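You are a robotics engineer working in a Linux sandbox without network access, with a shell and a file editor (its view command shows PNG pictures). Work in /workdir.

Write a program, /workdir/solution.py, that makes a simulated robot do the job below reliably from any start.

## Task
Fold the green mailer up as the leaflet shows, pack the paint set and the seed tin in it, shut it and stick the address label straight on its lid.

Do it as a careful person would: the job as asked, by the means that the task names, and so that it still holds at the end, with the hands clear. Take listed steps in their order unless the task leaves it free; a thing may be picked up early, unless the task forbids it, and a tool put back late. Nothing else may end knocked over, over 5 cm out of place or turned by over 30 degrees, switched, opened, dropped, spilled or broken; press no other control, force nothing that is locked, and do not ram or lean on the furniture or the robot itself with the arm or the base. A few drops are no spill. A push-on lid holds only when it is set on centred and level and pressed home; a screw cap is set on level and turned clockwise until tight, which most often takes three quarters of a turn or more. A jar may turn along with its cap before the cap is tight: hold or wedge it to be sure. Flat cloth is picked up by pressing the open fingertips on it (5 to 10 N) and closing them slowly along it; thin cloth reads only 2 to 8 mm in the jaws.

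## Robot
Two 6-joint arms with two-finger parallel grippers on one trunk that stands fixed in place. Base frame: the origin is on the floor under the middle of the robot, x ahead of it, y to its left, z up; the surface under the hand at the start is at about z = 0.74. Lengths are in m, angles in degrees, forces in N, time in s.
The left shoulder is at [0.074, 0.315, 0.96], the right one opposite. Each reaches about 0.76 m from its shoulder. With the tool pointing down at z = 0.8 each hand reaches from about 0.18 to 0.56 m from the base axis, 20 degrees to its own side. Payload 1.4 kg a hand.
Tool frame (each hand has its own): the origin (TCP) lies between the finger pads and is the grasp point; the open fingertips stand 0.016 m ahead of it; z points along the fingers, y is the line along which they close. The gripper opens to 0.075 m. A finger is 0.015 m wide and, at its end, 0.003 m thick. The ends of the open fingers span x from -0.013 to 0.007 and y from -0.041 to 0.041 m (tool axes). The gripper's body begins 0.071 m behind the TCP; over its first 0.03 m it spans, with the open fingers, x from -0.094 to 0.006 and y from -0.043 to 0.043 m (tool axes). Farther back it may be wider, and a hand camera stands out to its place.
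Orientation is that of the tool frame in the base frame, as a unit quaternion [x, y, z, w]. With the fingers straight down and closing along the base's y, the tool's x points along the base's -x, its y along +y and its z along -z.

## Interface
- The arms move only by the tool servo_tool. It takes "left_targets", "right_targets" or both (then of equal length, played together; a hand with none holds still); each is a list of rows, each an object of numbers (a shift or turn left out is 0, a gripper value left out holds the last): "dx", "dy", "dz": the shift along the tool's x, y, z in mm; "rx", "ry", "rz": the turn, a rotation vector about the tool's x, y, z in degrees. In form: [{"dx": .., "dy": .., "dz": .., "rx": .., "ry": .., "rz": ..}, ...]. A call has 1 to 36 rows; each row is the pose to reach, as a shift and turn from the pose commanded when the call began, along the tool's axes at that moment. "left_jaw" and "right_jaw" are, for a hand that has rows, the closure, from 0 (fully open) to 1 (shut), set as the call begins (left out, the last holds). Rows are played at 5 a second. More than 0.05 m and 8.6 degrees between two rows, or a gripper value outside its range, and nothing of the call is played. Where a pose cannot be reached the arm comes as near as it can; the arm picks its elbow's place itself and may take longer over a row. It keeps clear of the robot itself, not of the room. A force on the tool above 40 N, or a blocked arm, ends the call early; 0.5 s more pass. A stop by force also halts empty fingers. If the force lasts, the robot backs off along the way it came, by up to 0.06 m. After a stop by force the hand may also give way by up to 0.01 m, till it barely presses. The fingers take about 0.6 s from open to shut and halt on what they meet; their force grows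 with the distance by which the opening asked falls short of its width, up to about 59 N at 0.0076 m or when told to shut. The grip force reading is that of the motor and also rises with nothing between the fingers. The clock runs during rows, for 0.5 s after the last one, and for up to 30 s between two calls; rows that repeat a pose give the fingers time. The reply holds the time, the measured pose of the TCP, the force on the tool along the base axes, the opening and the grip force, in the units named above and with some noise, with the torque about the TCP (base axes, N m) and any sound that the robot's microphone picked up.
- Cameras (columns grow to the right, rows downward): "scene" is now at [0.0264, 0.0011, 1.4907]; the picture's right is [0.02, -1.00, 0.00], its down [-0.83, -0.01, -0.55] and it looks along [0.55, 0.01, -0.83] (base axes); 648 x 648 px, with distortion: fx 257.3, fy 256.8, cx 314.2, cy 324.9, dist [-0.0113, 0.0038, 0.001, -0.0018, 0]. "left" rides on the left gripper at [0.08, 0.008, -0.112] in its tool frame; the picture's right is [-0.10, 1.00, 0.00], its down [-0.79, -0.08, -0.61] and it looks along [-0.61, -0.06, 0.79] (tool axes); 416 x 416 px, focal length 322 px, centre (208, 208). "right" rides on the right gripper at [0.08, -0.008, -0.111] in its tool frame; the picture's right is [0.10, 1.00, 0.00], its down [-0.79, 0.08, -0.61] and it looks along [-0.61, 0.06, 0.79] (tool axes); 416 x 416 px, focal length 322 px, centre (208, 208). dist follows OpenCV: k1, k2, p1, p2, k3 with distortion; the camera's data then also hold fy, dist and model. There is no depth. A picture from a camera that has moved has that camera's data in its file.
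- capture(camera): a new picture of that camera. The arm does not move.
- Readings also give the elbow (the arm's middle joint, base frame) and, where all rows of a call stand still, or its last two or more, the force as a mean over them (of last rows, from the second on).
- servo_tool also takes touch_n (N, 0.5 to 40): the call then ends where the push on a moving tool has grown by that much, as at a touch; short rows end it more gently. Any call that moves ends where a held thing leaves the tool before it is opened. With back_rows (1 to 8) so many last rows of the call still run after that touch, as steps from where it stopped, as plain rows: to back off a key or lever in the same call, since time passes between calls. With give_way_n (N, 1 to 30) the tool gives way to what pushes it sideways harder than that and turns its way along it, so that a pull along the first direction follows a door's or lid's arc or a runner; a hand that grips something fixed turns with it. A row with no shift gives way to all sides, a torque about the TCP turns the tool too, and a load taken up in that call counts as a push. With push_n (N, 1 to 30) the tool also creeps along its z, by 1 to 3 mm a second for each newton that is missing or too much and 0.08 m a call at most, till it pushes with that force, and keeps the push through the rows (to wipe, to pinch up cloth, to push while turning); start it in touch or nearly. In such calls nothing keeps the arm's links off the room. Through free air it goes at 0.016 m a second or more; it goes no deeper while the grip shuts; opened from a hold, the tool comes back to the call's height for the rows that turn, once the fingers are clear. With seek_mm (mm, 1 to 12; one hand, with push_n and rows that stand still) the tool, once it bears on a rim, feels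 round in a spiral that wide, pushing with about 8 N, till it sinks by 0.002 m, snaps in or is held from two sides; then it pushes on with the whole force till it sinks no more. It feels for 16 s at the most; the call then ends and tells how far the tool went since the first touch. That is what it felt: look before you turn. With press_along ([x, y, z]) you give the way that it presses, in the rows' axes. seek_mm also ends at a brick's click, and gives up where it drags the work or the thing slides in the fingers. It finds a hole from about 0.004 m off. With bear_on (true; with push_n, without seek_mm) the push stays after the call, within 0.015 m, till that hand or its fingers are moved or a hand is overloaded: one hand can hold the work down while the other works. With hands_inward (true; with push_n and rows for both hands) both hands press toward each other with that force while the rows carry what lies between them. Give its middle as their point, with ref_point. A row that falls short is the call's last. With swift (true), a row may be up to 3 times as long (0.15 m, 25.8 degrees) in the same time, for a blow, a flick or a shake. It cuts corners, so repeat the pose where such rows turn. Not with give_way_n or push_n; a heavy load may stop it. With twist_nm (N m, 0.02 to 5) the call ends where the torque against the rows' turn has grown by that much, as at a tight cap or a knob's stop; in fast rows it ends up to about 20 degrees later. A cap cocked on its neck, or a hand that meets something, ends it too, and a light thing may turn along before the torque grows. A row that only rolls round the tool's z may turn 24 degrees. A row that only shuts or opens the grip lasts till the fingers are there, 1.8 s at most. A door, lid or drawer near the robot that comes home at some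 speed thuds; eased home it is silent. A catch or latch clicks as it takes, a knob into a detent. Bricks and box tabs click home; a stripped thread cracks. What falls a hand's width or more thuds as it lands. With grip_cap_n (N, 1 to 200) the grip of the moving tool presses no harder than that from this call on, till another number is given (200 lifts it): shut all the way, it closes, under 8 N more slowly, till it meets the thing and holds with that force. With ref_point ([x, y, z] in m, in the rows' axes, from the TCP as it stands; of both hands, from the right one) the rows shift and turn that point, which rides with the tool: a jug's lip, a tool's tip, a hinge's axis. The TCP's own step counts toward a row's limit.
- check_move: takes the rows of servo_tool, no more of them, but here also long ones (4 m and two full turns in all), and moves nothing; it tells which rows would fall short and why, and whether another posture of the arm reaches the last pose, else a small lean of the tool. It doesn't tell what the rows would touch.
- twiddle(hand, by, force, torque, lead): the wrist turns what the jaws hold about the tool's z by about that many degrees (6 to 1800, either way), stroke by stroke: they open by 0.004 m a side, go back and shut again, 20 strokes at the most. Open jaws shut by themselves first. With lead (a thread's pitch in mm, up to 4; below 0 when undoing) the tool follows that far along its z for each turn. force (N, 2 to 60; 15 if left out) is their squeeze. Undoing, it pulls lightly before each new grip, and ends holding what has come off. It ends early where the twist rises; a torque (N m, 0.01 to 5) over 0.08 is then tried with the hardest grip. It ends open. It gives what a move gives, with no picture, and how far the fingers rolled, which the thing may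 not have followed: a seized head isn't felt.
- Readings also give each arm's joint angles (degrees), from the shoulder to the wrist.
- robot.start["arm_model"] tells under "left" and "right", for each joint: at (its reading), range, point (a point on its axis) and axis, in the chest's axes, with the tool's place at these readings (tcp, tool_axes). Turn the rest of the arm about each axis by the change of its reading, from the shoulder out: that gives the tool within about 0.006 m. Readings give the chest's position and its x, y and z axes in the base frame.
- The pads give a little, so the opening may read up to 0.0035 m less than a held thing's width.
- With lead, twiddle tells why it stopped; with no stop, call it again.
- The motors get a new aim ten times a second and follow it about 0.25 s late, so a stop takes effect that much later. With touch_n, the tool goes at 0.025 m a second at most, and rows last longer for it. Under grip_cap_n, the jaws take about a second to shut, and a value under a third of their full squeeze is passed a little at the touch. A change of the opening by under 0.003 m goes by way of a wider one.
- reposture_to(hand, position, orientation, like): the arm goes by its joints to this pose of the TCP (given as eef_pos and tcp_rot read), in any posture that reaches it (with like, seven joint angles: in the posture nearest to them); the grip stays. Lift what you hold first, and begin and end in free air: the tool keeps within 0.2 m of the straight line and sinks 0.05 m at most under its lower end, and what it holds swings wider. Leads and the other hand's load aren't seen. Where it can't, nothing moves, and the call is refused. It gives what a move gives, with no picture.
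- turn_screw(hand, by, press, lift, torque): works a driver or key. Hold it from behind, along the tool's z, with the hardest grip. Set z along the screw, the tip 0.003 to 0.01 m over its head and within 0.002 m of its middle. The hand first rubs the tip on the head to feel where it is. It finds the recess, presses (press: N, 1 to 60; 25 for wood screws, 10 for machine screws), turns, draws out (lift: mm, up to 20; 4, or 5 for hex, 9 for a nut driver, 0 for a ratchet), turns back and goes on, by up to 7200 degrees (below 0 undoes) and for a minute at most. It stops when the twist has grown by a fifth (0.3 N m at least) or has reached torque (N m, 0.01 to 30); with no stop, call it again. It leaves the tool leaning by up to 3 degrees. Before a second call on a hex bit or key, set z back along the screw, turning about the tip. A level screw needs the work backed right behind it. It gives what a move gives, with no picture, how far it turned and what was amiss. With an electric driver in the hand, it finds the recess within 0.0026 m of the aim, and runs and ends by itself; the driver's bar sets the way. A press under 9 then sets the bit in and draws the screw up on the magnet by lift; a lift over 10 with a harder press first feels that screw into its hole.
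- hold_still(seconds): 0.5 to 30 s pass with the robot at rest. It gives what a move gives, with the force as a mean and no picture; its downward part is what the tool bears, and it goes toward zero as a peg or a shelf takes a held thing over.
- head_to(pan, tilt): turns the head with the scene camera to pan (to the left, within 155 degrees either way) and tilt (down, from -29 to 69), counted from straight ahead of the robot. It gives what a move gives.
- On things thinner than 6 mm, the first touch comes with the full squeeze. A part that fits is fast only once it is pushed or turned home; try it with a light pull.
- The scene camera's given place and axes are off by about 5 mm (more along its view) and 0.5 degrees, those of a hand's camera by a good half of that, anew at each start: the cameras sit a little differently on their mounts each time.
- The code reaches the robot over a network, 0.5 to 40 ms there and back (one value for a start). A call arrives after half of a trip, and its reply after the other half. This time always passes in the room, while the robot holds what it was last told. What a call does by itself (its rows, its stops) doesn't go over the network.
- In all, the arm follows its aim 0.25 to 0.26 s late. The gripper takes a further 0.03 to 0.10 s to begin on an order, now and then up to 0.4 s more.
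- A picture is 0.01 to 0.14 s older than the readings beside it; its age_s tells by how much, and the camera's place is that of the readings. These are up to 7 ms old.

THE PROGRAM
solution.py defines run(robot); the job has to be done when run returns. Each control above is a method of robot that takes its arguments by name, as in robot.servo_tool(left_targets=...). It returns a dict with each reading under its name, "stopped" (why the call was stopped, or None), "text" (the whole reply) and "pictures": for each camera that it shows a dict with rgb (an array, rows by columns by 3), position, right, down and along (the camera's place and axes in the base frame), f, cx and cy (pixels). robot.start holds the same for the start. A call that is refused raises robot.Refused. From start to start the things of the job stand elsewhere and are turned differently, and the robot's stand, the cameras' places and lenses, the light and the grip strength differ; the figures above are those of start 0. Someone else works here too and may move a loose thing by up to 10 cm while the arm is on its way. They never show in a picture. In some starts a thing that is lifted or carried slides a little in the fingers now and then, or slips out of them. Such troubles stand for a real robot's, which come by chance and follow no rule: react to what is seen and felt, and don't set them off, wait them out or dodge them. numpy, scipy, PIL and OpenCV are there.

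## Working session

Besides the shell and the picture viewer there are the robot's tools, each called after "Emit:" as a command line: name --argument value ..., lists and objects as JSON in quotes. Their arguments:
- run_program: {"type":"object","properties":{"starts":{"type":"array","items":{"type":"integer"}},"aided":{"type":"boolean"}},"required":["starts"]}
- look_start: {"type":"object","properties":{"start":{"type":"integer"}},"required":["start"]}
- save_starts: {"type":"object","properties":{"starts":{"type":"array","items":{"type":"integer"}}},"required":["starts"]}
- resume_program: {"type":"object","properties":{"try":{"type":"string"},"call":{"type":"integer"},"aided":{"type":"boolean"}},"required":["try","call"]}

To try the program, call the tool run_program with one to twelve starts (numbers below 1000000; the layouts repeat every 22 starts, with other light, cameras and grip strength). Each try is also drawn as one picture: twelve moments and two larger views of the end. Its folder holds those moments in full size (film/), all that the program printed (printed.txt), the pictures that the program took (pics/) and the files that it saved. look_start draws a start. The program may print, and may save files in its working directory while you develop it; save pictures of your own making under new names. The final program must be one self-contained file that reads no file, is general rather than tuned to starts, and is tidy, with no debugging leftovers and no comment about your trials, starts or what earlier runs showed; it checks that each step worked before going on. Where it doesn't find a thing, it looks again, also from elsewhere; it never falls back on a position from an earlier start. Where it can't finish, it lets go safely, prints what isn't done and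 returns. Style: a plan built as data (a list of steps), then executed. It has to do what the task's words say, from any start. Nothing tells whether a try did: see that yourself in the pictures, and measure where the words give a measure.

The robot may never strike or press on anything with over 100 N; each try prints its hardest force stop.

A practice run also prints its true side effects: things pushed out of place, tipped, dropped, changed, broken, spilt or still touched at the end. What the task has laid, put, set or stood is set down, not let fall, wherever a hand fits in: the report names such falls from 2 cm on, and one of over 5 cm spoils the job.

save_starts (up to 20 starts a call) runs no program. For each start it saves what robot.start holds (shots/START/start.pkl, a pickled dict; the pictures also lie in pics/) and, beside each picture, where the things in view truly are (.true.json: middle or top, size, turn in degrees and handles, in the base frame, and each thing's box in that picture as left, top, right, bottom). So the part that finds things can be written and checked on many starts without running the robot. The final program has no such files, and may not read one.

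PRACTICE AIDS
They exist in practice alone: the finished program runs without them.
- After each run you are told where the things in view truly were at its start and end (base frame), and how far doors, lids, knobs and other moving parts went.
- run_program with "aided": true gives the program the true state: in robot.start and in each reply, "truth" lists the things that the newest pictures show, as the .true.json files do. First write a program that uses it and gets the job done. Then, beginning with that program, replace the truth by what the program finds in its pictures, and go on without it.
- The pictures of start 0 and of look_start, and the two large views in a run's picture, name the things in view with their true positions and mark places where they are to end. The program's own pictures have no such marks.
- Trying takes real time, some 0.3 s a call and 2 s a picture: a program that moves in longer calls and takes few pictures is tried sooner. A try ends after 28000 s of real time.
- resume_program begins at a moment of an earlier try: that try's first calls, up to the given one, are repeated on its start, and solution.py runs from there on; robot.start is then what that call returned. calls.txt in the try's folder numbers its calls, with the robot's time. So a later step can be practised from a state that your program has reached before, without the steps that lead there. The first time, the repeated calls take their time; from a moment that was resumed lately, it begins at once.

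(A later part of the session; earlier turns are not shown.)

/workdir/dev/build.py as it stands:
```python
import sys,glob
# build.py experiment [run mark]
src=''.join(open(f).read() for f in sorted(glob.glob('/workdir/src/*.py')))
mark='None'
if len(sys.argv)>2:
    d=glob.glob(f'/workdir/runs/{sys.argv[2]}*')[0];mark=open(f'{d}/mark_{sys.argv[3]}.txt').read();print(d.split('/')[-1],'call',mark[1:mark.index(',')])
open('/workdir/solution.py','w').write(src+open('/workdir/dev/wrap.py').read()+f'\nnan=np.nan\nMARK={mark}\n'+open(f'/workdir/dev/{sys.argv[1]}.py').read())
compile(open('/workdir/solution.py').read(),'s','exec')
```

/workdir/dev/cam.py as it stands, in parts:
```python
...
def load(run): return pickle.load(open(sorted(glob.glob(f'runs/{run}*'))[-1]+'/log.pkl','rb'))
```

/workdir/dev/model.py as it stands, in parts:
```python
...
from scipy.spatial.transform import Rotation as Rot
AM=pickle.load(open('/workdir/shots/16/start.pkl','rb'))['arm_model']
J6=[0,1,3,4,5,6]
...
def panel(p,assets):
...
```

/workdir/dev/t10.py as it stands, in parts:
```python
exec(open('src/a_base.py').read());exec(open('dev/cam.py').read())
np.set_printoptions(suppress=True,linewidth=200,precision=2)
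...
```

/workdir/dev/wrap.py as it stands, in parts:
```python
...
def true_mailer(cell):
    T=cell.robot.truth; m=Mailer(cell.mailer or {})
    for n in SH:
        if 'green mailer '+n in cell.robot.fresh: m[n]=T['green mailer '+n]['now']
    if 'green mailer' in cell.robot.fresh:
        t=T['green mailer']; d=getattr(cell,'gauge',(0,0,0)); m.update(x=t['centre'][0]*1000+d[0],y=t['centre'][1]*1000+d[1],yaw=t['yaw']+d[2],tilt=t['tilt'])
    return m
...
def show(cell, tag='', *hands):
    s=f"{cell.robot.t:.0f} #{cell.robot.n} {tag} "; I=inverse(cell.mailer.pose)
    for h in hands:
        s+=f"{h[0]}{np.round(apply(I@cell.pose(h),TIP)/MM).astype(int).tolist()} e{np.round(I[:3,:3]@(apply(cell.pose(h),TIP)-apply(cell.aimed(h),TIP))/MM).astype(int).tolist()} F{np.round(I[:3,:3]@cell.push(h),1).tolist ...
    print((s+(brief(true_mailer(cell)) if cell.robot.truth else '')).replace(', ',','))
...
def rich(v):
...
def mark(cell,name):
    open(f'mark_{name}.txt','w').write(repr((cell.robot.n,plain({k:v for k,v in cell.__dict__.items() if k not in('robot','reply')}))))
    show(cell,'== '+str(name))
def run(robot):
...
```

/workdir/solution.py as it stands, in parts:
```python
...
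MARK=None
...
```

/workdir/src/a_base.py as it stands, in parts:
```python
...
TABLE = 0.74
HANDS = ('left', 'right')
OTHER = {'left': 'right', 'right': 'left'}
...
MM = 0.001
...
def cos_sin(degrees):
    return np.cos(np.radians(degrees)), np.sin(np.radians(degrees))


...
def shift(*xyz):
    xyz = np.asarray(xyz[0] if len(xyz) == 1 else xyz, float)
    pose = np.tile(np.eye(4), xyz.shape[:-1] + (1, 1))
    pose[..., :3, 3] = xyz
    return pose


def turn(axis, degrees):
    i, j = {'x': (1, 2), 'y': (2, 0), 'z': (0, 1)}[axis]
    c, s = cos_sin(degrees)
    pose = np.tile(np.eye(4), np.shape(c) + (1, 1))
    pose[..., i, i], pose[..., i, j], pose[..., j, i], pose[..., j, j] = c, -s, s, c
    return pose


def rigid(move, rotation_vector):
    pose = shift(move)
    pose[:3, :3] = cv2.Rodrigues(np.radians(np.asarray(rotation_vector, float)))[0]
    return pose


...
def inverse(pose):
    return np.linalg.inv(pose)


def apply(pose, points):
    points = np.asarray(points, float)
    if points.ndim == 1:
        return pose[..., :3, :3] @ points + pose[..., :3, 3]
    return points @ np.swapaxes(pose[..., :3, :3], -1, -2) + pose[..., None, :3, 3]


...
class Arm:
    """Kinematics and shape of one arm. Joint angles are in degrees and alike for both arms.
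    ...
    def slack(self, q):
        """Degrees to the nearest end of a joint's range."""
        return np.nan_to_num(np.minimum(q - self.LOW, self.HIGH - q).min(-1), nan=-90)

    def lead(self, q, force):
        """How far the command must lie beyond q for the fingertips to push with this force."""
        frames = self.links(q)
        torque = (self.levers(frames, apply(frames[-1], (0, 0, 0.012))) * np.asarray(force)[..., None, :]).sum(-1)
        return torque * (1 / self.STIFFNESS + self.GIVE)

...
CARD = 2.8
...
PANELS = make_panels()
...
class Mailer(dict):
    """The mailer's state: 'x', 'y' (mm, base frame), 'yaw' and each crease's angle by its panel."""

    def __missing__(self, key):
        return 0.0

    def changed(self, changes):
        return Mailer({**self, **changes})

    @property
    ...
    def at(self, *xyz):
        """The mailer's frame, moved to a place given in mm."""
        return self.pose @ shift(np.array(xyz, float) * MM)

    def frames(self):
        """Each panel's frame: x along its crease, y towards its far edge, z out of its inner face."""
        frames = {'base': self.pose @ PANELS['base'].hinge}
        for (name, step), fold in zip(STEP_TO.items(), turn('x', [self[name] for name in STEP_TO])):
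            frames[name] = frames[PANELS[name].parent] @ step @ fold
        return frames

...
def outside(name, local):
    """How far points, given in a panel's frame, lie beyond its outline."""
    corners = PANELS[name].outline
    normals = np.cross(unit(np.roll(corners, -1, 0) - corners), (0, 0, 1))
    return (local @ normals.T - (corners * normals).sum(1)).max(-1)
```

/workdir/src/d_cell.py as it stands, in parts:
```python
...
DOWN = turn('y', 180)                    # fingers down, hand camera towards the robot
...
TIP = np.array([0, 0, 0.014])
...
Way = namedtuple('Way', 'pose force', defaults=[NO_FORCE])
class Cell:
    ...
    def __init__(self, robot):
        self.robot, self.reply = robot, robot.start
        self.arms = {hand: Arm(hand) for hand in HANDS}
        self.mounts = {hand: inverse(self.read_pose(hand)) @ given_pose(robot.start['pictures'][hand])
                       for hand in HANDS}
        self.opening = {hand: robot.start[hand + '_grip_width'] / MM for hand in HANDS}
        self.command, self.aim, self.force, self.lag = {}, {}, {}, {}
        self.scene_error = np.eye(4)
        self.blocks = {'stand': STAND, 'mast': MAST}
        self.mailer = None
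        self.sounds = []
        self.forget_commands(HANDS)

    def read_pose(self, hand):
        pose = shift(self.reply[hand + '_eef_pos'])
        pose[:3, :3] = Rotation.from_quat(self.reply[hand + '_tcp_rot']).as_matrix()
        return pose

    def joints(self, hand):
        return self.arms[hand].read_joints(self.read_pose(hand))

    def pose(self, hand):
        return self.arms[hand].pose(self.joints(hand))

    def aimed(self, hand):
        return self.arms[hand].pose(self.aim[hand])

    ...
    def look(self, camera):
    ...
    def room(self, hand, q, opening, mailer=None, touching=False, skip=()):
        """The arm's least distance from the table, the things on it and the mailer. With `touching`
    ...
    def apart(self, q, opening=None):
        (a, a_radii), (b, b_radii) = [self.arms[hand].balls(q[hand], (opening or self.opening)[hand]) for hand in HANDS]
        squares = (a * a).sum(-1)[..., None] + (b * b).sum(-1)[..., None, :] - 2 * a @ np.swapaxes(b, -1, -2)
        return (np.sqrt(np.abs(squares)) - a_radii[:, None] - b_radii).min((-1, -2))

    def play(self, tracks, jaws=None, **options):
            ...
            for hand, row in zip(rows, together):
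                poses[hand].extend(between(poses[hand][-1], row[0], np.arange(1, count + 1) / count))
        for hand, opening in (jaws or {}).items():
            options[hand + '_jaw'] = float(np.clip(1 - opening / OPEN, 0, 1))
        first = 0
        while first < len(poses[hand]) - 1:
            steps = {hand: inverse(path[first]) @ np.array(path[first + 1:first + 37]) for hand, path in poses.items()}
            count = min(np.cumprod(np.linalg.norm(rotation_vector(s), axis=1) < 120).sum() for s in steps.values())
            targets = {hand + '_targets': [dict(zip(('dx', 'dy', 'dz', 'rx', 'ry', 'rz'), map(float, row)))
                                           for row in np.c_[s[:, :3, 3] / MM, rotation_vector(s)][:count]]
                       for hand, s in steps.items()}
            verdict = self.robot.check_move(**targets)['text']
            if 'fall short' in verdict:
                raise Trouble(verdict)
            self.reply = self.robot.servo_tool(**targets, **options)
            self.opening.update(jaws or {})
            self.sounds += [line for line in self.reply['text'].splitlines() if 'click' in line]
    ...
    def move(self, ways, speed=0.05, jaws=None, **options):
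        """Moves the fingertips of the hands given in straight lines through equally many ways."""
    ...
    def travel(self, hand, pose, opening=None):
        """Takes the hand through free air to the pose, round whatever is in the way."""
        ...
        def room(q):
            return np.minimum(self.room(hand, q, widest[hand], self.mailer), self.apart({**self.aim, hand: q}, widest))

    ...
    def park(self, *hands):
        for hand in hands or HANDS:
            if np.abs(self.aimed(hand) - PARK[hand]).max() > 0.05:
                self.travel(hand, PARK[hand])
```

View /workdir/tmp/a.png

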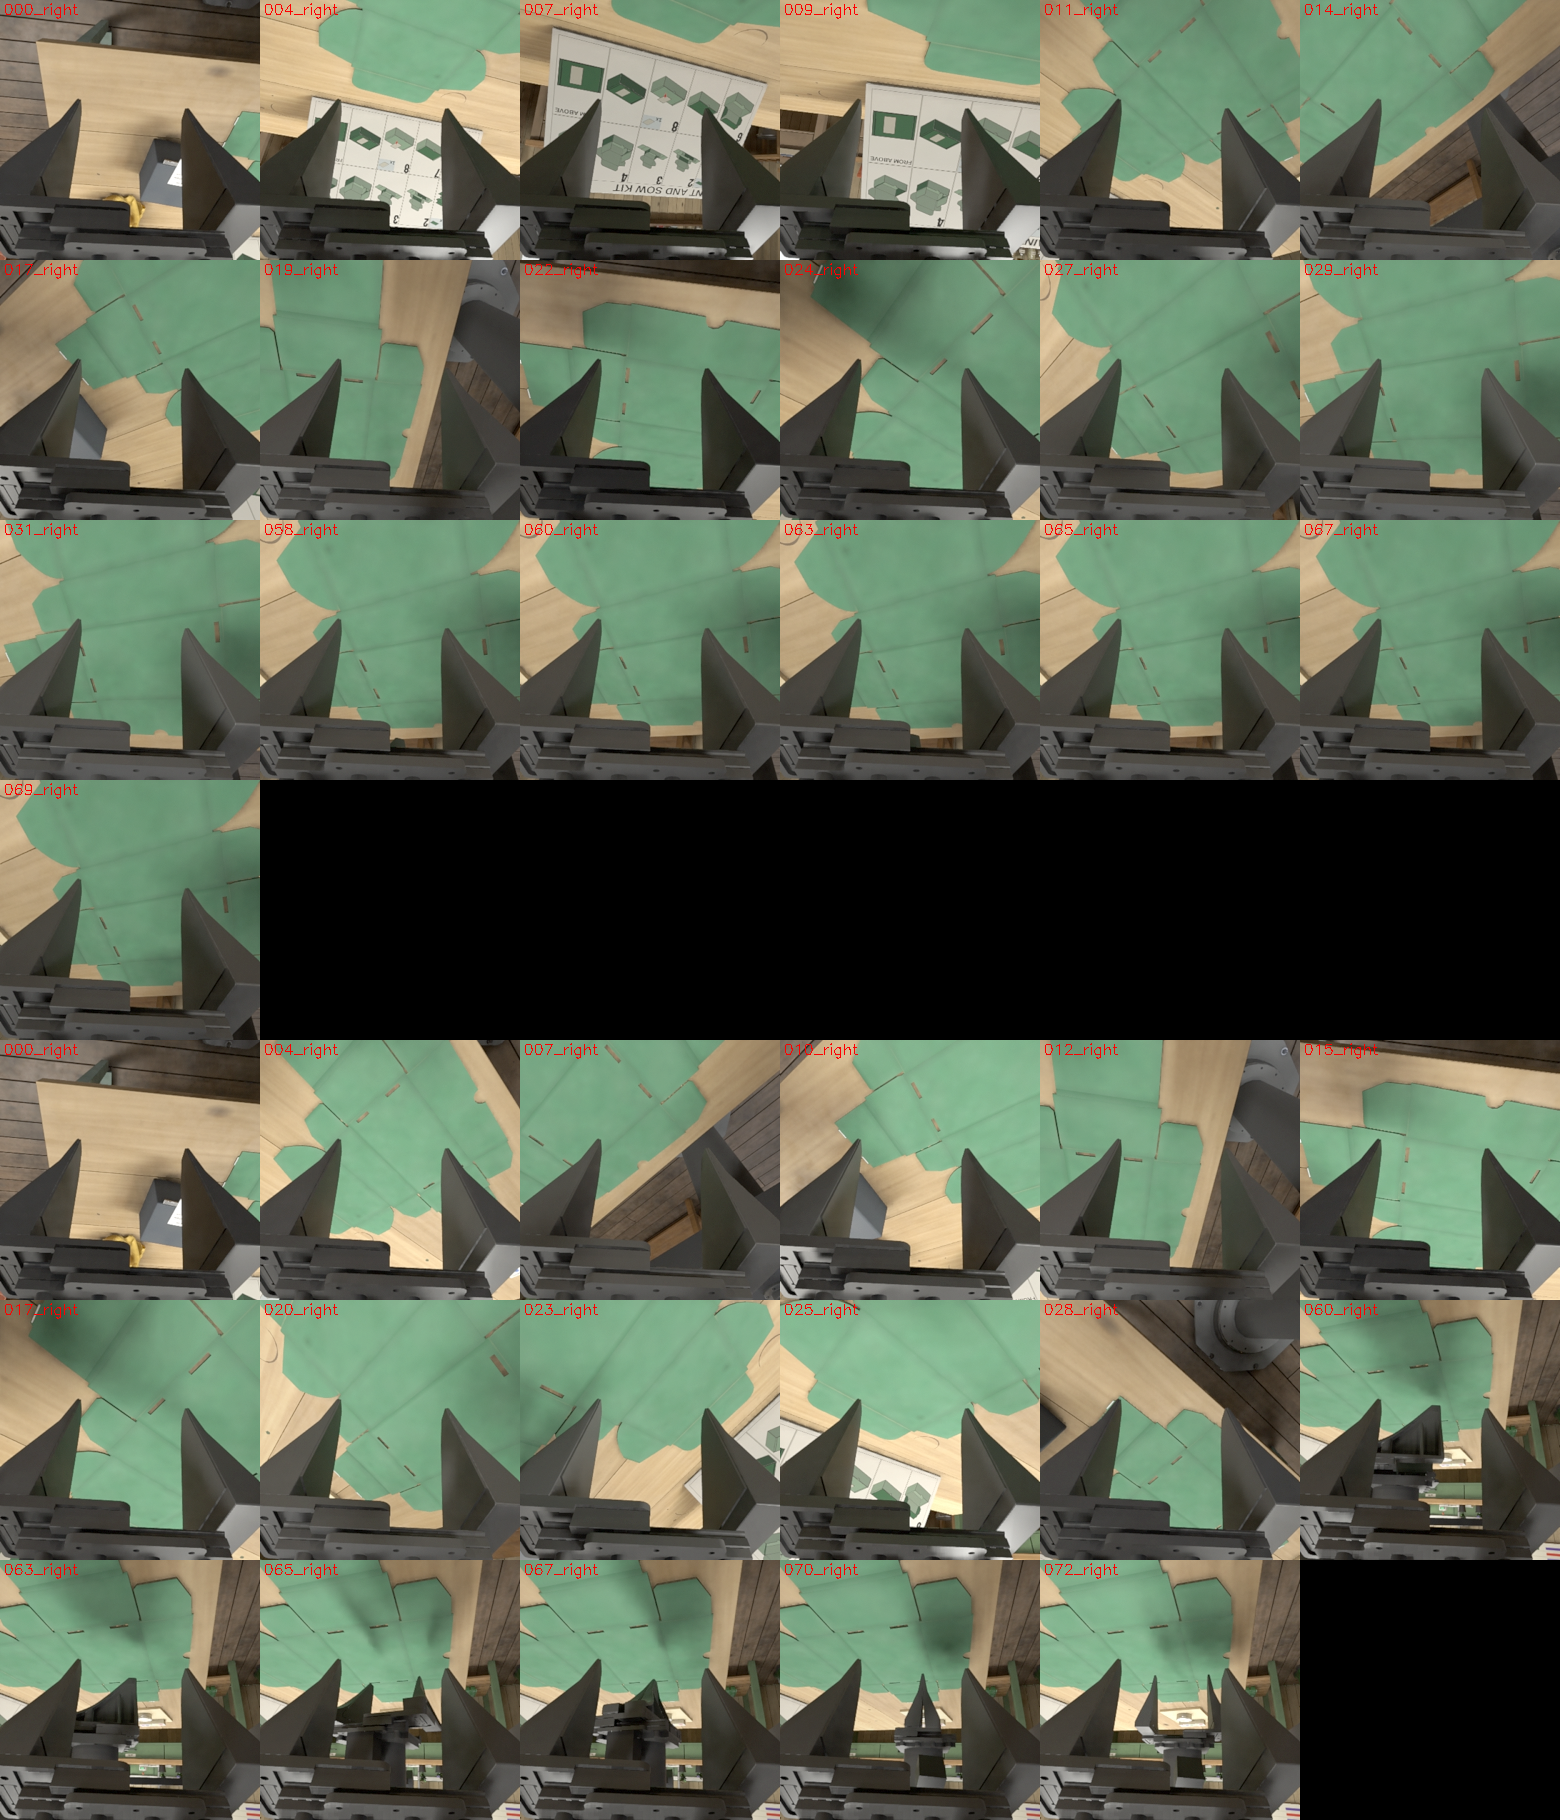

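```bash
cd /workdir && python3 -c "
import cv2,numpy as np
a=cv2.imread('runs/004_start16/pics/007_right.png')[::-1,::-1][90:390,0:380]
a=cv2.resize(a,None,fx=3,fy=3,interpolation=cv2.INTER_CUBIC);cv2.imwrite('tmp/a.png',(255*(a/255.)**0.7).astype(np.uint8))"
```

```text
(no output)
```

View /workdir/tmp/a.png

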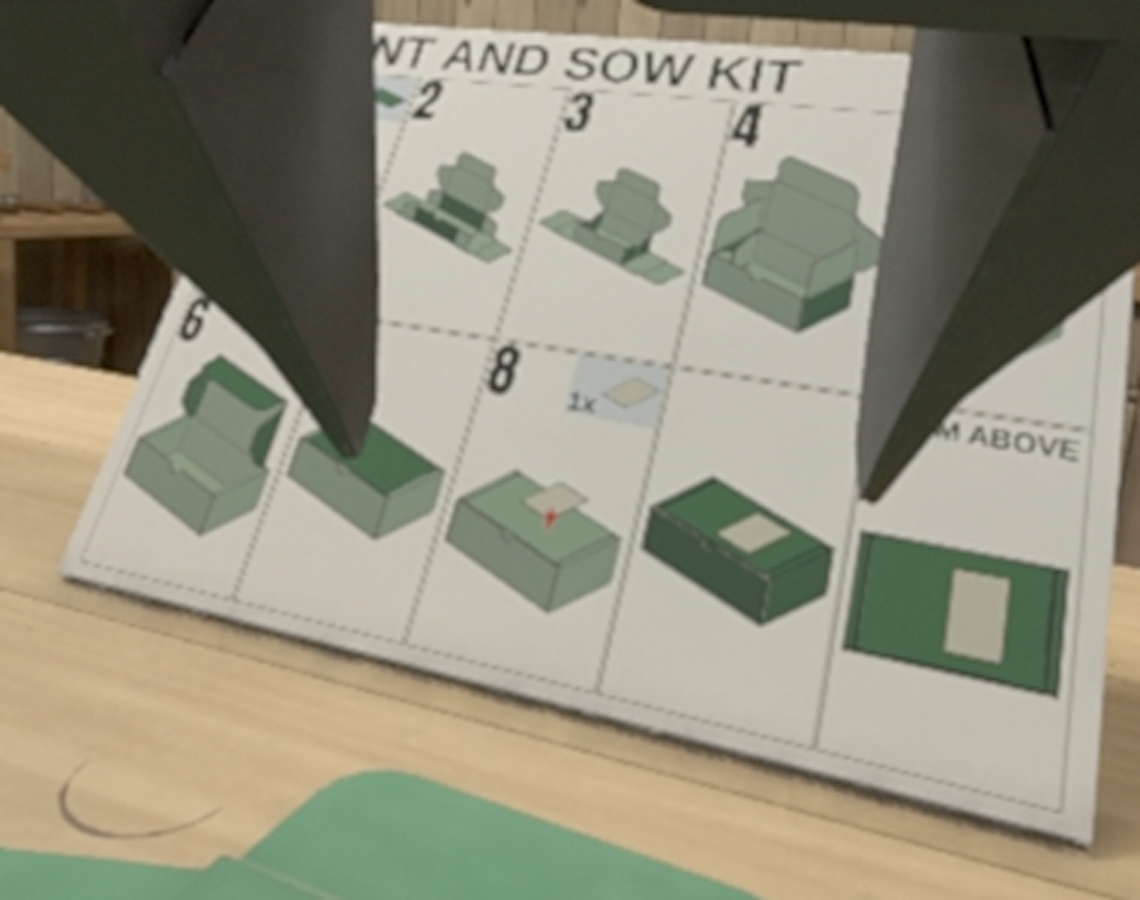

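```bash
cd /workdir && cat dev/x16.py | head -80; for r in 019 020 021 022 023; do echo == $r; tail -n 14 runs/${r}_start16/out.txt | cut -c1-220; done; grep -i -n "blocked" -r runs/023_start16/*.txt | head -3 | cut -c1-400
```

```text
np.set_printoptions(suppress=True, linewidth=200)
ERR={'right':([-4,1.5,-0.6],[5,-8,-1]),'left':([2.5,-1.5,-2.7],[3,2,0])}
class Box:
    R=rot([0,0,1],-93.6); c=np.array([0.44,0.021,0.74])
SH={'front wall':'F','back wall':'B','lid':'lid','tuck flap':'tuck'}
for s_ in ('left','right'):
    for n_,k_ in (('front ear','fe'),('back ear','be'),('outer wall','o'),('wall top','t'),('inner wall','i'),('lid wing','w')): SH[s_+' '+n_]=s_[0].upper()+k_
def M(yaw,t=0,lean=0):
    "yaw 0: camera to the box's front; t tips the fingers away from the camera; lean turns about tool x"
    return rot([0,0,1],90)@O(yaw,t)@rot([1,0,0],lean)
def P(h,p,R,tip=(0,0,16)):
    Rw=Box.R@R; pw=Box.c+Box.R@(np.array(p,float)/1000)-Rw@np.array(tip)/1000
    return pw-np.array(ERR[h][1])/1000, Rot.from_rotvec(ERR[h][0],degrees=True).as_matrix().T@Rw
def where(b,h,tip=(0,0,16)):
    p,R=b.pose(h);R=Rot.from_rotvec(ERR[h][0],degrees=True).as_matrix()@R
    return Box.R.T@(p+np.array(ERR[h][1])/1000+R@np.array(tip)/1000-Box.c)*1000
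def show(b,tag='',hands=('left','right')):
    s=f"{b.last['t']:.0f} {tag} "
    for h in hands: s+=f"{h[0]}{np.round(where(b,h),1)} e{np.round(Box.R.T@b.err(h)[0],1)} F{np.round(Box.R.T@b.last[h+'_force']).astype(int)} w{b.last[h+'_grip_width']*1000:.1f} "
    for t in b.last.get('truth',[]):
        n=t['name'][13:]
        if t['name']=='green mailer': s+=f"M{t['centre']} {t['yaw']:.0f} {t['tilt']} "
        elif n in SH and abs(t['now'])>0.4: s+=f"{SH[n]}={t['now']:.1f} "
    print(' '.join(s.split()))
PARK={'left':([0.25, 0.40, 0.98], DOWN),'right':([0.25, -0.40, 0.98], DOWN)}
def tru(b,n):
    return next((t for t in b.last.get('truth',[]) if t['name']==('green mailer '+n).strip()),None)
def ang(b,n):
    t=tru(b,n); return None if t is None else round(t['now'])
def upd(b):
    A=[];B=[]
    for n,p in (('',(0,0)),('front wall',(0,-56.5)),('back wall',(0,56.5)),('left outer wall',(-93.1,0)),('right outer wall',(93.1,0))):
        t=tru(b,n)
        if t: A.append(p);B.append(t.get('pivot',t['centre'])[:2])
    A=np.array(A)@[1,1j]/1000;B=np.array(B)@[1,1j]
    if len(A)<2: print('no upd');return
    a=np.angle(np.sum((B-B.mean())*np.conj(A-A.mean())));c=B.mean()-np.exp(1j*a)*A.mean()
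    Box.R=rot([0,0,1],np.degrees(a));Box.c=np.array([c.real,c.imag,0.74])
def PF(b,h,p,R,F,tip=(0,0,16)): return b.press(h,P(h,p,R,tip),Box.R@np.array(F,float))
def cs(a): return np.cos(np.radians(a)),np.sin(np.radians(a))
def dq(b,h): return np.round(b.joints(h)-b.q[h],1)
def force(b,h):
    k=b.kin[h];q,_=k.ik(*b.pose(h),b.joints(h));p,R,Pj,W=k.fk(q,True)
    J=np.cross(W,p+R[:,2]*0.012-Pj);w=1/np.array([.4,.6,.6,.07,.07,.07])
    return np.round(Box.R.T@np.linalg.lstsq(J*w[:,None],np.radians(b.q[h]-q)*KP*w,rcond=None)[0],1)
def show(b,tag='',hands=('left','right')):
    s=f"{b.last['t']:.0f} {tag} "
    for h in hands: s+=f"{h[0]}{np.round(where(b,h)).astype(int).tolist()} F{force(b,h).tolist()} w{b.last[h+'_grip_width']*1000:.0f} "
    for t in b.last.get('truth',[]):
        n=t['name'][13:]
        if t['name']=='green mailer': s+=f"M{np.round(Box.R.T@(t['centre']-Box.c)*1000).astype(int).tolist()} {t['yaw']:.0f} {t['tilt']} "
        elif n in SH and abs(t['now'])>1.4: s+=f"{SH[n]}={t['now']:.1f} "
    print(' '.join(s.split()).replace(', ',','))
== 019
16 a20 l[-208,2,23] F[5.0,-0.2,1.2] w31 M[0,0,1] -94 0 Li=3 Lt=4 Lo=3
17 a35 l[-208,3,36] F[4.1,-0.4,2.0] w30 M[0,0,1] -94 0 Li=6 Lt=6 Lo=5
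18 a50 l[-180,-3,53] F[-0.3,-0.2,1.1] w30 M[0,0,1] -94 0
20 under l[-172,5,48] F[0.4,0.3,-1.2] w30 M[0,0,1] -94 0
21 pinch l[-181,2,41] F[-0.1,-0.2,0.2] w0 M[0,0,1] -94 0
23 i90 l[-159,1,45] F[-0.0,-0.1,-0.6] w0 M[0,0,1] -94 0
25 open l[-159,0,43] F[-0.1,-0.2,0.5] w53 M[0,0,1] -94 0
29 4s M[0,0,1] -94 0
33 i120 l[-138,0,39] F[-0.2,-0.1,-0.2] w0 M[0,0,1] -94 0
35 open l[-137,1,39] F[-0.1,0.1,-0.4] w53 M[0,0,1] -94 0
39 4s M[0,0,1] -94 0
46 o75 l[-122,0,105] F[-0.2,-0.2,0.0] w0 M[0,0,1] -94 0
48 open l[-122,1,106] F[0.1,-0.0,-0.4] w52 M[0,0,1] -94 0
52 4s M[0,0,1] -94 0
== 020
281 [0,0,-4] r[166,-86,-1] F[-0.1,-0.0,-3.4] w0 M[0,0,1] -94 0
282 [0,0,-12] r[167,-86,-3] F[-0.0,-0.0,-10.4] w0 M[0,0,1] -94 0
284 [5,0,-12] r[169,-88,-3] F[4.6,0.0,-10.6] w0 M[0,0,1] -94 0
286 [-5,0,-12] r[163,-87,-2] F[-4.7,0.2,-10.4] w0 M[0,0,1] -94 0
287 [0,5,-12] r[168,-84,-2] F[-0.2,4.8,-11.1] w0 M[0,0,1] -94 0
290 [0,-5,-12] r[165,-90,-2] F[0.3,-4.7,-10.3] w0 M[0,0,1] -94 0
292 [0,0,-4] r[165,-86,-1] F[-0.1,0.0,-3.1] w0 M[0,0,1] -94 0
308 [0,0,-4] r[165,-88,-2] F[0.2,0.2,-2.6] w0 M[0,0,1] -94 0
309 [0,0,-12] r[165,-88,-3] F[0.3,0.1,-10.1] w0 M[0,0,1] -94 0
311 [5,0,-12] r[168,-90,-3] F[4.9,0.1,-10.1] w0 M[0,0,1] -94 0
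313 [-5,0,-12] r[162,-89,-3] F[-4.4,0.1,-10.2] w0 M[0,0,1] -94 0
315 [0,5,-12] r[166,-86,-3] F[-0.0,4.7,-10.0] w0 M[0,0,1] -94 0
317 [0,-5,-12] r[163,-92,-4] F[0.6,-4.6,-10.3] w0 M[0,0,1] -94 0
319 [0,0,-4] r[165,-88,-2] F[0.2,0.1,-2.9] w0 M[0,0,1] -94 0
== 021
13 in l[-206,1,5] F[8.4,0.5,-3.4] w31 r[9,-2,10] F[-4.2,0.9,-15.8] w0 M[0,0,1] -94 0
14 a10 l[-206,2,13] F[8.3,-0.0,0.5] w31 M[0,0,1] -94 0 Lo=2.4
15 a20 l[-205,1,20] F[8.3,-0.5,0.9] w31 M[0,0,1] -94 0 Li=4.0 Lt=4.1 Lo=2.3
19 3s l[-205,1,20] F[8.2,-0.5,0.8] w31 M[0,0,1] -94 0 Li=4.5 Lt=4.6 Lo=1.9
22 3s l[-204,1,20] F[8.2,-0.4,0.8] w31 M[0,0,1] -93 0 Li=4.9 Lt=4.9 Lo=1.6
23 a30 l[-202,1,29] F[8.3,-0.4,-0.2] w31 M[0,0,1] -93 0 Li=10.6 Lt=10.6
24 a40 l[-199,1,36] F[8.0,-0.8,-0.8] w31 M[0,0,1] -93 0 Li=14.6 Lt=14.4
24 a50 l[-194,1,43] F[7.6,-0.7,-1.9] w31 M[0,0,1] -93 0 Li=21.4 Lt=15.4
25 a60 l[-189,1,48] F[7.3,-1.1,-2.4] w31 M[0,0,1] -93 0 Li=28.9 Lt=15.4
26 a70 l[-185,1,51] F[6.8,-1.2,-3.0] w31 M[0,0,1] -93 0 Li=34.0 Lt=15.4
27 off l[-177,2,89] F[0.1,-0.4,1.7] w30 M[0,0,1] -93 0 Li=11.6
33 5s M[0,0,1] -93 0 Li=11.6
== 022
40 pinch l[-184,3,35] F[-1.2,-1.0,-0.2] w2 M[0,0,1] -94 0 Li=24.6 Lt=9.7 Lo=9.8
42 i90 l[-159,7,48] F[0.4,-0.2,-2.6] w2 M[-1,2,2] -94 0 Li=53.4 Lt=16.8 Lo=19.8
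44 back l[-177,4,41] F[0.3,0.1,-0.6] w2 M[-2,1,1] -94 0 Li=37.3 Lt=9.9 Lo=12.8
46 open M[-2,1,1] -94 0 Li=24.1 Lt=4.5 Lo=5.3
51 i130 l[-144,2,47] F[-0.2,1.5,2.3] w2 M[-2,2,1] -95 0 Li=84.4 Lt=15.1 Lo=25.6
53 back l[-164,-1,42] F[-0.2,0.2,-0.9] w2 M[-4,0,1] -93 0 Li=66.5 Lt=9.6 Lo=13.2
55 open M[-4,0,1] -93 0 Li=43.7 Lt=5.1 Lo=9.0
70 i130 held l[-144,2,48] F[-0.6,1.2,2.0] w2 M[-4,2,1] -94 0 Li=89.7 Lt=13.3 Lo=22.0
72 back l[-165,1,43] F[0.2,0.2,-1.3] w2 M[-5,1,1] -93 0 Li=72.5 Lt=8.6 Lo=8.9
73 open M[-5,1,1] -93 0 Li=51.7 Lt=5.0 Lo=8.9
84 o60 l[-124,0,103] F[-1.1,0.3,-2.0] w2 M[29,1,25] -93 10 Li=62.1 Lt=6.5 Lo=14.5 Ri=2.1 Rt=2.3 Ro=4.3
87 back l[-156,0,78] F[-0.6,0.4,-2.8] w2 M[12,1,13] -92 5 Li=54.9 Lt=5.9 Lo=12.5 Rt=1.5 Ro=2.2
88 open M[11,0,2] -92 0 Li=51.8 Lt=5.1 Lo=8.7
[135, 214, 92] Unreachable('left [0.436 0.076 0.851] [ 41.  65.  40.  86. 125.  38.] 0.0046')
== 023
9 down l[23,14,6] F[0.5,0.1,-13.7] w0 r[20,-119,11] F[-3.6,2.4,-10.3] w30 M[0,0,1] -94 0
  ! 13.8 [('stopp', 'stopped in row 17 (left hand): the arm was blocked; the commanded pose is now the measured')]
14 in l[28,19,16] F[-0.0,0.1,-0.0] w0 r[26,-111,12] F[-0.0,0.0,-0.2] w30 M[0,1,2] -93 0
18 a10 r[11,-14,66] F[0.2,-2.4,0.6] w30 M[0,12,1] -92 0
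19 a20 r[18,-16,65] F[1.2,-3.9,2.0] w30 M[0,12,1] -92 0
20 a30 r[26,-19,64] F[0.2,-3.1,1.1] w30 M[0,12,1] -92 0
21 a45 r[36,-23,60] F[0.1,-2.9,0.9] w30 M[0,12,1] -92 0
22 a60 r[46,-29,56] F[-0.5,-2.3,-0.8] w30 M[0,12,1] -92 0
23 a75 r[55,-36,45] F[-0.5,-2.3,-0.8] w30 M[0,12,1] -92 0
25 off r[24,-110,51] F[2.0,-3.8,4.6] w30 M[0,11,1] -92 0
runs/023_start16/out.txt:2:  ! 13.8 [('stopp', 'stopped in row 17 (left hand): the arm was blocked; the commanded pose is now the measured')]
```

```bash
cd /workdir && python3 -c "
import json,glob
for s in range(22):
    T={}
    for f in glob.glob(f'shots/{s}/pics/*.true.json'):
        for t in json.load(open(f))['things']: T[t['name']]=t
    print(s,' '.join(f\"{k[:5]}({T[k]['centre'][0]*1000:.0f},{T[k]['centre'][1]*1000:.0f},{T[k]['yaw']:.0f})\" for k in ('green mailer','label feeder','gift board','paint set','seed tin') if k in T), [k for k in T if 'mailer' not in k and k not in ('label feeder','gift board','paint set','seed tin','address label')])
"
```

```text
0 green(427,67,-109) label(475,-275,-85) paint(625,467,64) seed (706,428,64) []
1 green(535,43,44) label(476,-258,-120) gift (435,398,140) paint(404,361,140) seed (463,430,140) []
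2 green(434,142,148) paint(600,433,150) seed (646,511,150) []
3 green(366,48,-79) label(494,-340,-81) paint(551,301,162) seed (579,386,162) []
4 green(466,93,154) gift (372,490,-17) paint(386,536,-17) seed (359,450,-17) []
5 green(527,19,76) label(463,-266,-98) gift (399,363,173) paint(393,315,173) seed (404,405,173) []
6 green(408,0,-53) paint(578,368,86) seed (668,362,86) []
7 green(519,123,151) label(521,-273,-108) seed (704,423,70) []
8 green(446,103,-83) gift (524,409,47) paint(489,442,47) seed (555,381,47) []
9 green(351,207,-86) paint(584,571,-41) seed (525,503,-41) []
10 green(390,-76,-81) label(424,-400,-80) paint(596,186,-95) seed (507,194,-95) []
11 green(482,34,-64) paint(725,391,-86) seed (636,385,-86) []
12 green(458,-105,-105) paint(491,331,38) seed (546,260,38) []
13 green(449,74,-114) label(458,-300,-100) gift (425,417,-180) paint(425,369,-180) seed (425,459,-180) ['yellow painting shirt']
14 green(476,49,-29) gift (415,403,-142) paint(445,365,-142) seed (389,436,-142) []
15 green(373,99,-111) paint(433,456,-75) seed (346,431,-75) []
16 green(440,21,-94) label(511,-301,-100) gift (464,400,6) paint(459,448,6) seed (468,358,6) []
17 green(429,34,-88) seed (547,490,-148) []
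18 green(375,92,-50) label(440,-236,-90) gift (445,506,122) paint(404,481,122) seed (481,528,122) ['yellow painting shirt']
19 green(351,1,-114) paint(589,349,-50) seed (520,291,-50) []
20 green(467,98,-125) gift (397,365,39) paint(367,402,39) seed (424,332,39) []
21 green(428,55,-104) paint(639,312,2) seed (642,222,2) []
```

```bash
cd /workdir && python3 - <<'E'
import re
p='src/a_base.py';s=open(p).read()
s=s.replace('''    """The mailer's state: 'x', 'y' (mm, base frame), 'yaw' and each crease's angle by its panel."""''','''    """The mailer's state: 'x', 'y' (mm, base frame), 'yaw', each crease's angle by its panel, and
    'rear', the angle by which its base stands up from the front crease."""''')
s=s.replace('''        frames = {'base': self.pose @ PANELS['base'].hinge}''','''        pivot = PANELS['front wall'].hinge
        frames = {'base': self.pose @ pivot @ turn('x', -self['rear']) @ inverse(pivot) @ PANELS['base'].hinge}''')
open(p,'w').write(s)
p='src/d_cell.py';s=open(p).read()
open(p,'w').write(s)
E
cat > src/f_touch.py <<'E'


# ----------------------------------------------------------------------------- planning of touches

def make_attitudes():
    """Orientations of the tool, from fingers straight down to nearly level."""
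    rows = [(heading, lean, roll - heading) for lean in range(0, 90, 10)
            for heading in np.linspace(0, 360, max(1, 4 * round(8 * cos_sin(lean)[1])), endpoint=False)
            for roll in range(0, 360, 15)]
    heading, lean, roll = np.array(rows).T
    return turn('z', heading) @ turn('y', lean) @ turn('z', roll) @ DOWN


def make_hull():
    """Points along the edges of the shut fingers, from TIP."""
    z = np.arange(16, -42, -2)
    back, front, thick = (np.interp(-z, (-16, 0, 22, 48), sizes)
                          for sizes in ((-6, -19, -42, -88), (5, 5.5, 6, 6), (2.4, 4.8, 12, 24)))
    return np.vstack([np.c_[x, side * thick, z] for x in (back, front) for side in (1, -1)]) * MM - TIP


ATTITUDES, HULL = make_attitudes(), make_hull()

# The fingertips at a spot (x, y of the flat mailer, gap) behind a panel's outer face, pushing with
# so many newtons; without a panel, at a place (x, y, z) in the mailer's frame.
Touch = namedtuple('Touch', 'mailer panel spot push', defaults=[0])


def reach_for(touch, attitudes):
    """The tool's poses for a touch, its force, and how awkwardly the fingers meet the card."""
    hull = apply(attitudes, HULL)
    if touch.panel:
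        frame = touch.mailer.frames()[touch.panel]
        spot = apply(inverse(PANELS[touch.panel].hinge), np.array([*touch.spot[:2], CARD / 2]) * MM)
        local = hull @ frame[:3, :3] + spot
        depth = (local[..., 2] - 3 * np.maximum(outside(touch.panel, local), 0)).max(-1).clip(0)
        tips = apply(frame, spot) - np.outer(depth + (CARD / 2 + touch.spot[2]) * MM, frame[:3, 2])
        sunk = (TABLE - tips[:, 2] - hull[..., 2].min(-1)).clip(0)
        tips[:, 2] += sunk
        force, awkward = frame[:3, 2] * touch.push, (depth / 0.03) ** 2 + (sunk / 0.02) ** 2
    else:
        tips = touch.mailer.at(*touch.spot)[:3, 3] - np.outer(hull[..., 2].min(-1), (0, 0, 1))
        force, awkward = np.array([0, 0, -touch.push]), np.zeros(len(attitudes))
    return shift(tips) @ attitudes @ shift(-TIP), force, awkward


def lack(value, least, plenty):
    return ((plenty - value) / (plenty - least)).clip(0) ** 2


def strain(cell, hand, poses, force, mailers, other_ways=(), opening=0):
    """How ill each pose suits the arm: 0 with reach and room to spare, about 1 at the limit."""
    arm, other = cell.arms[hand], cell.arms[OTHER[hand]]
    q = arm.joints(poses)
    costs = lack(arm.slack(q), 2, 20)
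    live = np.flatnonzero(costs < 1.3)
    q = q[live]
    led = q + arm.lead(q, force)
    sag = np.linalg.norm((arm.read_pose(led) - arm.read_pose(q))[:, :3, 3], axis=1)
    cost = np.maximum(costs[live], lack(arm.slack(led), 1, 10)) + lack(sag, 0.11, 0.03)
    cost += np.max([lack(cell.room(hand, q, opening, mailer, True), 0.003, 0.018) for mailer in mailers], 0)
    near = np.full(len(q), np.inf)
    for way in other_ways:
        there, jaws = other.joints(way.pose), {hand: opening, OTHER[hand]: 0}
        near = np.minimum.reduce([near, cell.apart({hand: q, OTHER[hand]: there}, jaws),
                                  cell.apart({hand: led, OTHER[hand]: there + other.lead(there, way.force)}, jaws)])
    costs[:] = 99
    costs[live] = cost + lack(near, 0.01, 0.05)
    return costs


def plan_stroke(cell, hand, touches, other_ways=()):
    """Ways through the touches on which the hand has most room and turns least, and the worst strain."""
    attitudes = turn('z', touches[0].mailer['yaw']) @ ATTITUDES
    flat = attitudes[:, :3, :3].reshape(-1, 9).astype(np.float32)
    stages, total, last = [], None, None
    for touch in touches:
        poses, force, awkward = reach_for(touch, attitudes)
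        costs = strain(cell, hand, poses, force, [touch.mailer], other_ways) + awkward
        kept, came_from = np.argsort(costs)[:700], None
        if stages:
            sums = total + 0.7 * (3 - flat[kept] @ flat[last].T)
            came_from, total = sums.argmin(1), sums.min(1) + costs[kept]
        else:
            total = costs[kept]
        stages.append((poses[kept], force, costs[kept], came_from))
        last = kept
    ways, worst, choice = [], 0, total.argmin()
    for poses, force, costs, came_from in stages[::-1]:
        ways.insert(0, Way(poses[choice], force))
        worst = max(worst, costs[choice])
        choice = None if came_from is None else came_from[choice]
    return ways, worst


def plan_hold(cell, hand, spots, force, mailers, other_ways=(), away_from=None):
    """The best way to press the mailer down at one of the spots, and its strain."""
    attitudes = turn('z', cell.mailer['yaw']) @ ATTITUDES[ATTITUDES[:, 2, 2] < -0.6]
    poses = np.vstack([reach_for(Touch(cell.mailer, None, (*spot, CARD)), attitudes)[0] for spot in spots])
    costs = strain(cell, hand, poses, force, mailers, other_ways)
    crowding = 0
    if away_from is not None:
        bodies = apply(poses, Arm.BODY[:, :3] * MM)[:, :, None, :2]
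        crowding = lack(np.linalg.norm(bodies - away_from[:, :2], axis=-1).min((1, 2)), 0, 0.15)
    best = (costs + crowding).argmin()
    return Way(poses[best], force), costs[best]


def above(pose, height):
    return shift(0, 0, height * MM) @ pose


def press(cell, hand, way):
    """Sets the shut fingertips down on the card and leans on them."""
    cell.travel(hand, above(way.pose, way.hover), 0)
    cell.move({hand: [Way(way.pose), Way(way.pose, way.force * (0, 0, 1))]})


def unpress(cell, hand, height=25):
    cell.move({hand: [cell.aimed(hand), above(cell.aimed(hand), height)]})


def arc(start, changes, panel, spot, push=0, to_spot=None, step=12):
    """Touches that follow the mailer from a state to that with the changes."""
    count = max(2, int(max(abs(value - start[key]) for key, value in changes.items()) / step) + 2)
    spots = np.linspace(spot, spot if to_spot is None else to_spot, count)
    return [Touch(start.changed({key: start[key] + share * (value - start[key]) for key, value in changes.items()}),
                  panel, spot, newtons)
            for share, spot, newtons in zip(np.linspace(0, 1, count), spots, np.linspace(*np.resize(push, 2), count))]


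def plan_pair(cell, hand, touches, spots, newtons):
    """A stroke of the hand, and a hold of the other one, that keep clear of each other."""
    mailers, force = [touch.mailer for touch in touches[::3] + touches[-1:]], np.array([0, 0, -newtons])
    tips = np.array([reach_for(touch, DOWN[None])[0][0, :3, 3] for touch in touches])
    hold, _ = plan_hold(cell, OTHER[hand], spots[:1], force, mailers, away_from=tips)
    ways, worst = plan_stroke(cell, hand, touches, [hold])
    hold, cost = plan_hold(cell, OTHER[hand], spots, force, mailers, ways[::2] + ways[-1:])
    return ways, hold, max(worst, cost)


def plan_prise(cell, hand, panel, edge, spots, angle=55):
    """Ways on which a finger's pad bears on a flat panel's cut edge and lifts it by friction,
    and the other hand's hold against that."""
    hinge = cell.mailer.pose @ PANELS[panel].hinge
    along, radius, _ = apply(inverse(PANELS[panel].hinge), np.array([*edge, 0]) * MM)
    hinge = hinge @ shift(along, 0, -CARD / 2 * MM)
    hold_force = hinge[:3, :3] @ (0, 3, -14)
    hold, _ = plan_hold(cell, OTHER[hand], spots[:1], hold_force, [cell.mailer],
                        away_from=apply(hinge, [(0, 0, 0), (0, radius, 0)]))
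    options = []
    for side in (1, -1):
        for tilt in range(-10, 41, 5):
            attitude = turn('x', -8) @ turn('z', 90 - 90 * side) @ DOWN @ turn('y', -tilt)
            corner = (-6 * MM if tilt < 0 else 5 * MM, side * 15 * MM, 16 * MM)

            def way(degrees, beyond, push, lift, height=0):
                fold = hinge @ turn('x', degrees)
                point = apply(turn('x', degrees), (0, radius + beyond * MM, height * MM))
                return Way(hinge @ shift(point) @ attitude @ inverse(shift(corner)), fold[:3, :3] @ (0, -push, lift))

            ways = [way(0, 12, 0, 0, 25), way(0, 12, 0, 0), way(0, 12, 0, -3), way(0, 0, 1.5, -3), way(0, 0, 9, -3),
                    way(0, 0, 9, 0)] + [way(a, 0, 9, 2.2) for a in np.linspace(14, angle, 5)]
            ways += [way(angle - 10, 0, 2, 0), way(angle - 20, 8, 0, 0), way(angle - 20, 25, 0, 0)]
            cost = max(strain(cell, hand, w.pose[None], w.force, [cell.mailer], [hold], 30)[0] for w in ways[2::2])
            options.append((cost + ((tilt - 12) / 60) ** 2, ways))
    worst, ways = min(options, key=lambda option: option[0])
    hold, cost = plan_hold(cell, OTHER[hand], spots, hold_force, [cell.mailer], ways[2::2])
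    return ways, hold, max(worst, cost)
E
sed -i 's/above(way.pose, way.hover), 0)/above(way.pose, hover), 0)/; s/^def press(cell, hand, way):/def press(cell, hand, way, hover=20):/' src/f_touch.py
cat >> dev/wrap.py <<'E'
def peek(cell,tag,*hands,cams=('scene',),keep=False):
    for c in cams:
        cell.look(c)
        if cell.robot.truth: cell.seen=true_mailer(cell)
        if keep and cell.robot.truth: cell.mailer=cell.seen
    show(cell,tag,*hands)
def att(cell,pose):
    R=inverse(cell.mailer.pose)[:3,:3]@pose[:3,:3];z=-R[:,2]
    return f"[lean{np.degrees(np.arccos(min(1,z[2]))):.0f}@{np.degrees(np.arctan2(z[1],z[0])):.0f} cam@{np.degrees(np.arctan2(R[1,0],R[0,0])):.0f}]"
def told(cell,tag,plan):
    ways,hold,c=plan;A=[att(cell,w.pose) for w in ways]
    print(tag,f'strain {c:.2f} hold',att(cell,hold.pose),(apply(inverse(cell.mailer.pose)@hold.pose,TIP)/MM).round()[:2],'push',*[a for i,a in enumerate(A) if i==0 or a!=A[i-1]]);return ways,hold
E
cat > dev/fake.py <<'E'
"""Dry run of solution.py on a robot that follows perfectly."""
import sys,os,pickle,numpy as np,time
sys.path.insert(0,'/workdir');os.chdir('/workdir/tmp')
import solution as S
class Fake:
    class Refused(Exception): pass
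    def __init__(s):
        s.start=pickle.load(open('/workdir/shots/16/start.pkl','rb'));s.t=0;s.start.pop('truth',None)
        st=S.rich(S.MARK[1]);s.P=st['command'];s.w={h:st['opening'][h]/1000 for h in S.HANDS};s.start.update(s.rep())
    def rep(s):
        o=dict(t=s.t,text='',stopped=None)
        for h in S.HANDS: o.update({h+'_eef_pos':s.P[h][:3,3],h+'_tcp_rot':S.Rotation.from_matrix(s.P[h][:3,:3]).as_quat(),h+'_grip_width':s.w[h]})
        return o
    def check_move(s,**k): return dict(text='')
    def hold_still(s,seconds): s.t+=seconds;return s.rep()
    def head_to(s,**k): return s.rep()
    def capture(s,camera): return dict(text='',pictures=s.start['pictures'])
    def servo_tool(s,**k):
        for h in S.HANDS:
            if h+'_targets' in k:
                r=list(k[h+'_targets'][-1].values());s.P[h]=s.P[h]@S.rigid(np.array(r[:3])/1000,r[3:]);n=len(k[h+'_targets'])
            if h+'_jaw' in k: s.w[h]=0.075*(1-k[h+'_jaw'])
        s.t+=n*0.2+0.5;return s.rep()
t=time.time();S.run(Fake());print(open('out.txt').read(),'cpu',round(time.time()-t))
E
cat > dev/f2.py <<'E'
def upright(cell,hand,point):
    d=point[:2]-cell.arms[hand].foot[:2,3]
    return shift(point)@turn('z',np.degrees(np.arctan2(d[1],d[0])))@DOWN@turn('y',-np.clip((np.linalg.norm(d)-0.36)*150,8,40))@shift(0,0,-0.016)
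def drag(cell,goal,spots):
    P={h:upright(cell,h,cell.mailer.at(*spots[h],CARD)[:3,3]) for h in HANDS};F=np.array([0,0,-6.])
    for h in HANDS: cell.travel(h,above(P[h],20),0)
    cell.move({h:[P[h],Way(P[h],F),Way(upright(cell,h,goal.at(*spots[h],CARD)[:3,3]),F)] for h in HANDS},speed=0.04)
    cell.move({h:[cell.pose(h),above(cell.pose(h),30)] for h in HANDS})
    cell.mailer=goal
def main(cell):
    drag(cell,cell.mailer.changed(dict(x=360,yaw=-90)),{'left':(-125,20),'right':(125,20)})
    cell.park();peek(cell,'dragged',keep=True)
    mark(cell,'near')
    ways,hold=told(cell,'prise',plan_prise(cell,'left','left lid wing',(-136,187),[(50,187),(20,187)]))
    press(cell,'right',hold);cell.travel('left',ways[0].pose,30)
    cell.move({'left':ways[1:4]});peek(cell,'edge',*HANDS,cams=['left'])
    cell.move({'left':ways[4:5],'right':[hold]});peek(cell,'in',*HANDS,cams=['left'])
    for w in ways[5:]:
        cell.move({'left':[w]},speed=0.025);peek(cell,'a','left',cams=['left'])
    unpress(cell,'right');cell.park();peek(cell,'done',keep=True)
    mark(cell,'prised')
E
python3 dev/build.py f2 024 cal && python3 dev/fake.py
```

```text
024_start16 call 82
24 #95 dragged 
24 #95 == near 
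prise strain 0.39 hold [lean30@-0 cam@-34] [ 50. 187.] push [lean13@-128 cam@-89]
39 #104 edge l[-113,182,-9] e[8,-9,-14] F[-0.3,0.1,0.6] w30 r[89,143,-66] e[38,-44,-73] F[0.1,0.2,1.1] w0 
40 #107 in l[-56,182,9] e[66,-10,4] F[-0.0,-0.1,-0.7] w30 r[64,146,-57] e[14,-40,-64] F[0.2,-0.0,-0.1] w0 
41 #110 a l[-51,189,23] e[70,-2,18] F[0.0,-0.0,-0.7] w30 
42 #113 a l[-48,187,36] e[72,-4,18] F[0.1,0.2,-0.8] w30 
43 #116 a l[-50,182,30] e[67,-10,3] F[-0.2,0.1,0.6] w30 
44 #119 a l[-51,178,30] e[61,-13,-5] F[-0.2,0.1,0.7] w30 
45 #122 a l[-52,176,29] e[53,-16,-13] F[-0.2,0.1,0.7] w30 
45 #125 a l[-54,174,28] e[44,-18,-21] F[-0.2,0.1,0.7] w30 
47 #128 a l[-99,188,41] e[7,-4,-2] F[0.4,0.1,-0.7] w30 
48 #131 a l[-120,193,43] e[-1,1,2] F[0.3,-0.1,-0.6] w30 
49 #134 a l[-133,191,52] e[-1,0,2] F[0.2,0.1,-0.8] w30 
61 #141 done 
61 #141 == prised 
 cpu 3
```

Emit:
resume_program --try "024_start16" --call 82 --aided true

```text
start 16: the program ran to its end; ended at 179 s after 59 calls; force stops 0; side effects: none; picture: runs/025_start16/film.png
truly, at the start (base frame, m): green mailer middle [0.44, 0.021, 0.741], turned -94.0 degrees; paint set middle [0.459, 0.448, 0.758], turned 6.0 degrees; green mailer inside top [0.444, 0.021, 0.743], turned -94.0 degrees; seed tin middle [0.468, 0.358, 0.758], turned 6.0 degrees; address label middle [0.467, -0.293, 0.815], turned -100.0 degrees; green mailer left front ear middle [0.36, 0.141, 0.741], turned to -0.0 degrees (shut 90.0, open 0.0); green mailer left wall top middle [0.45, 0.181, 0.741], turned to 0.0 degrees (shut 90.0, open 0.0); green mailer left inner wall middle [0.452, 0.215, 0.741], turned to 0.0 degrees (shut 90.0, open 0.0); green mailer left outer wall middle [0.447, 0.146, 0.741], turned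 to -0.0 degrees (shut 90.0, open 0.0); green mailer front wall middle [0.352, 0.026, 0.741], turned to 0.0 degrees (shut 90.0, open 0.0); green mailer left back ear middle [0.533, 0.13, 0.741], turned to 0.0 degrees (shut 90.0, open 0.0); label feeder middle [0.511, -0.301, 0.777], turned -100.0 degrees; gift board middle [0.464, 0.4, 0.744], turned 6.0 degrees; green mailer back wall middle [0.528, 0.016, 0.741], turned to -0.0 degrees (shut 90.0, open 0.0); green mailer right inner wall middle [0.428, -0.173, 0.741], turned to 0.0 degrees (shut 90.0, open 0.0); green mailer right front ear middle [0.346, -0.088, 0.741], turned to -0.0 degrees (shut 90.0, open 0.0)
truly, at the end (base frame, m): green mailer middle [0.395, 0.022, 0.742], turned -92.0 degrees; paint set middle [0.459, 0.448, 0.758], turned 6.0 degrees; green mailer inside top [0.399, 0.022, 0.743], turned -92.0 degrees; seed tin middle [0.468, 0.358, 0.758], turned 6.0 degrees; address label middle [0.467, -0.293, 0.815], turned -100.0 degrees; gift board middle [0.464, 0.4, 0.744], turned 6.0 degrees; label feeder middle [0.511, -0.301, 0.777], turned -100.0 degrees; green mailer left inner wall middle [0.403, 0.216, 0.742], turned to -0.0 degrees (shut 90.0, open 0.0)
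truly, parts that move: green mailer left front ear turns from 90 (shut) to 0 (open) degrees: -0 at the start, -0 to -0 on the way, 0 at the end; green mailer left wall top turns from 90 (shut) to 0 (open) degrees: 0 at the start, 0 to 0.2 on the way, 0.2 at the end; green mailer left inner wall turns from 90 (shut) to 0 (open) degrees: 0 at the start, 0 to 0 on the way, -0 at the end; green mailer left outer wall turns from 90 (shut) to 0 (open) degrees: -0 at the start, -0 to -0 on the way, -0 at the end; green mailer front wall turns from 90 (shut) to 0 (open) degrees: 0 at the start, 0 to 0.1 on the way, 0.1 at the end; green mailer left back ear turns from 90 (shut) to 0 (open) degrees: 0 at the start, 0 to 0 on the way, 0 at the end; green mailer back wall turns from 90 (shut) to 0 (open) degrees: -0 at the start, -0 to -0 on the way, -0 at the end; green mailer right inner wall turns from 90 (shut) to 0 (open) degrees: 0 at the start, 0 to 0 on the way, -0 at the end
```

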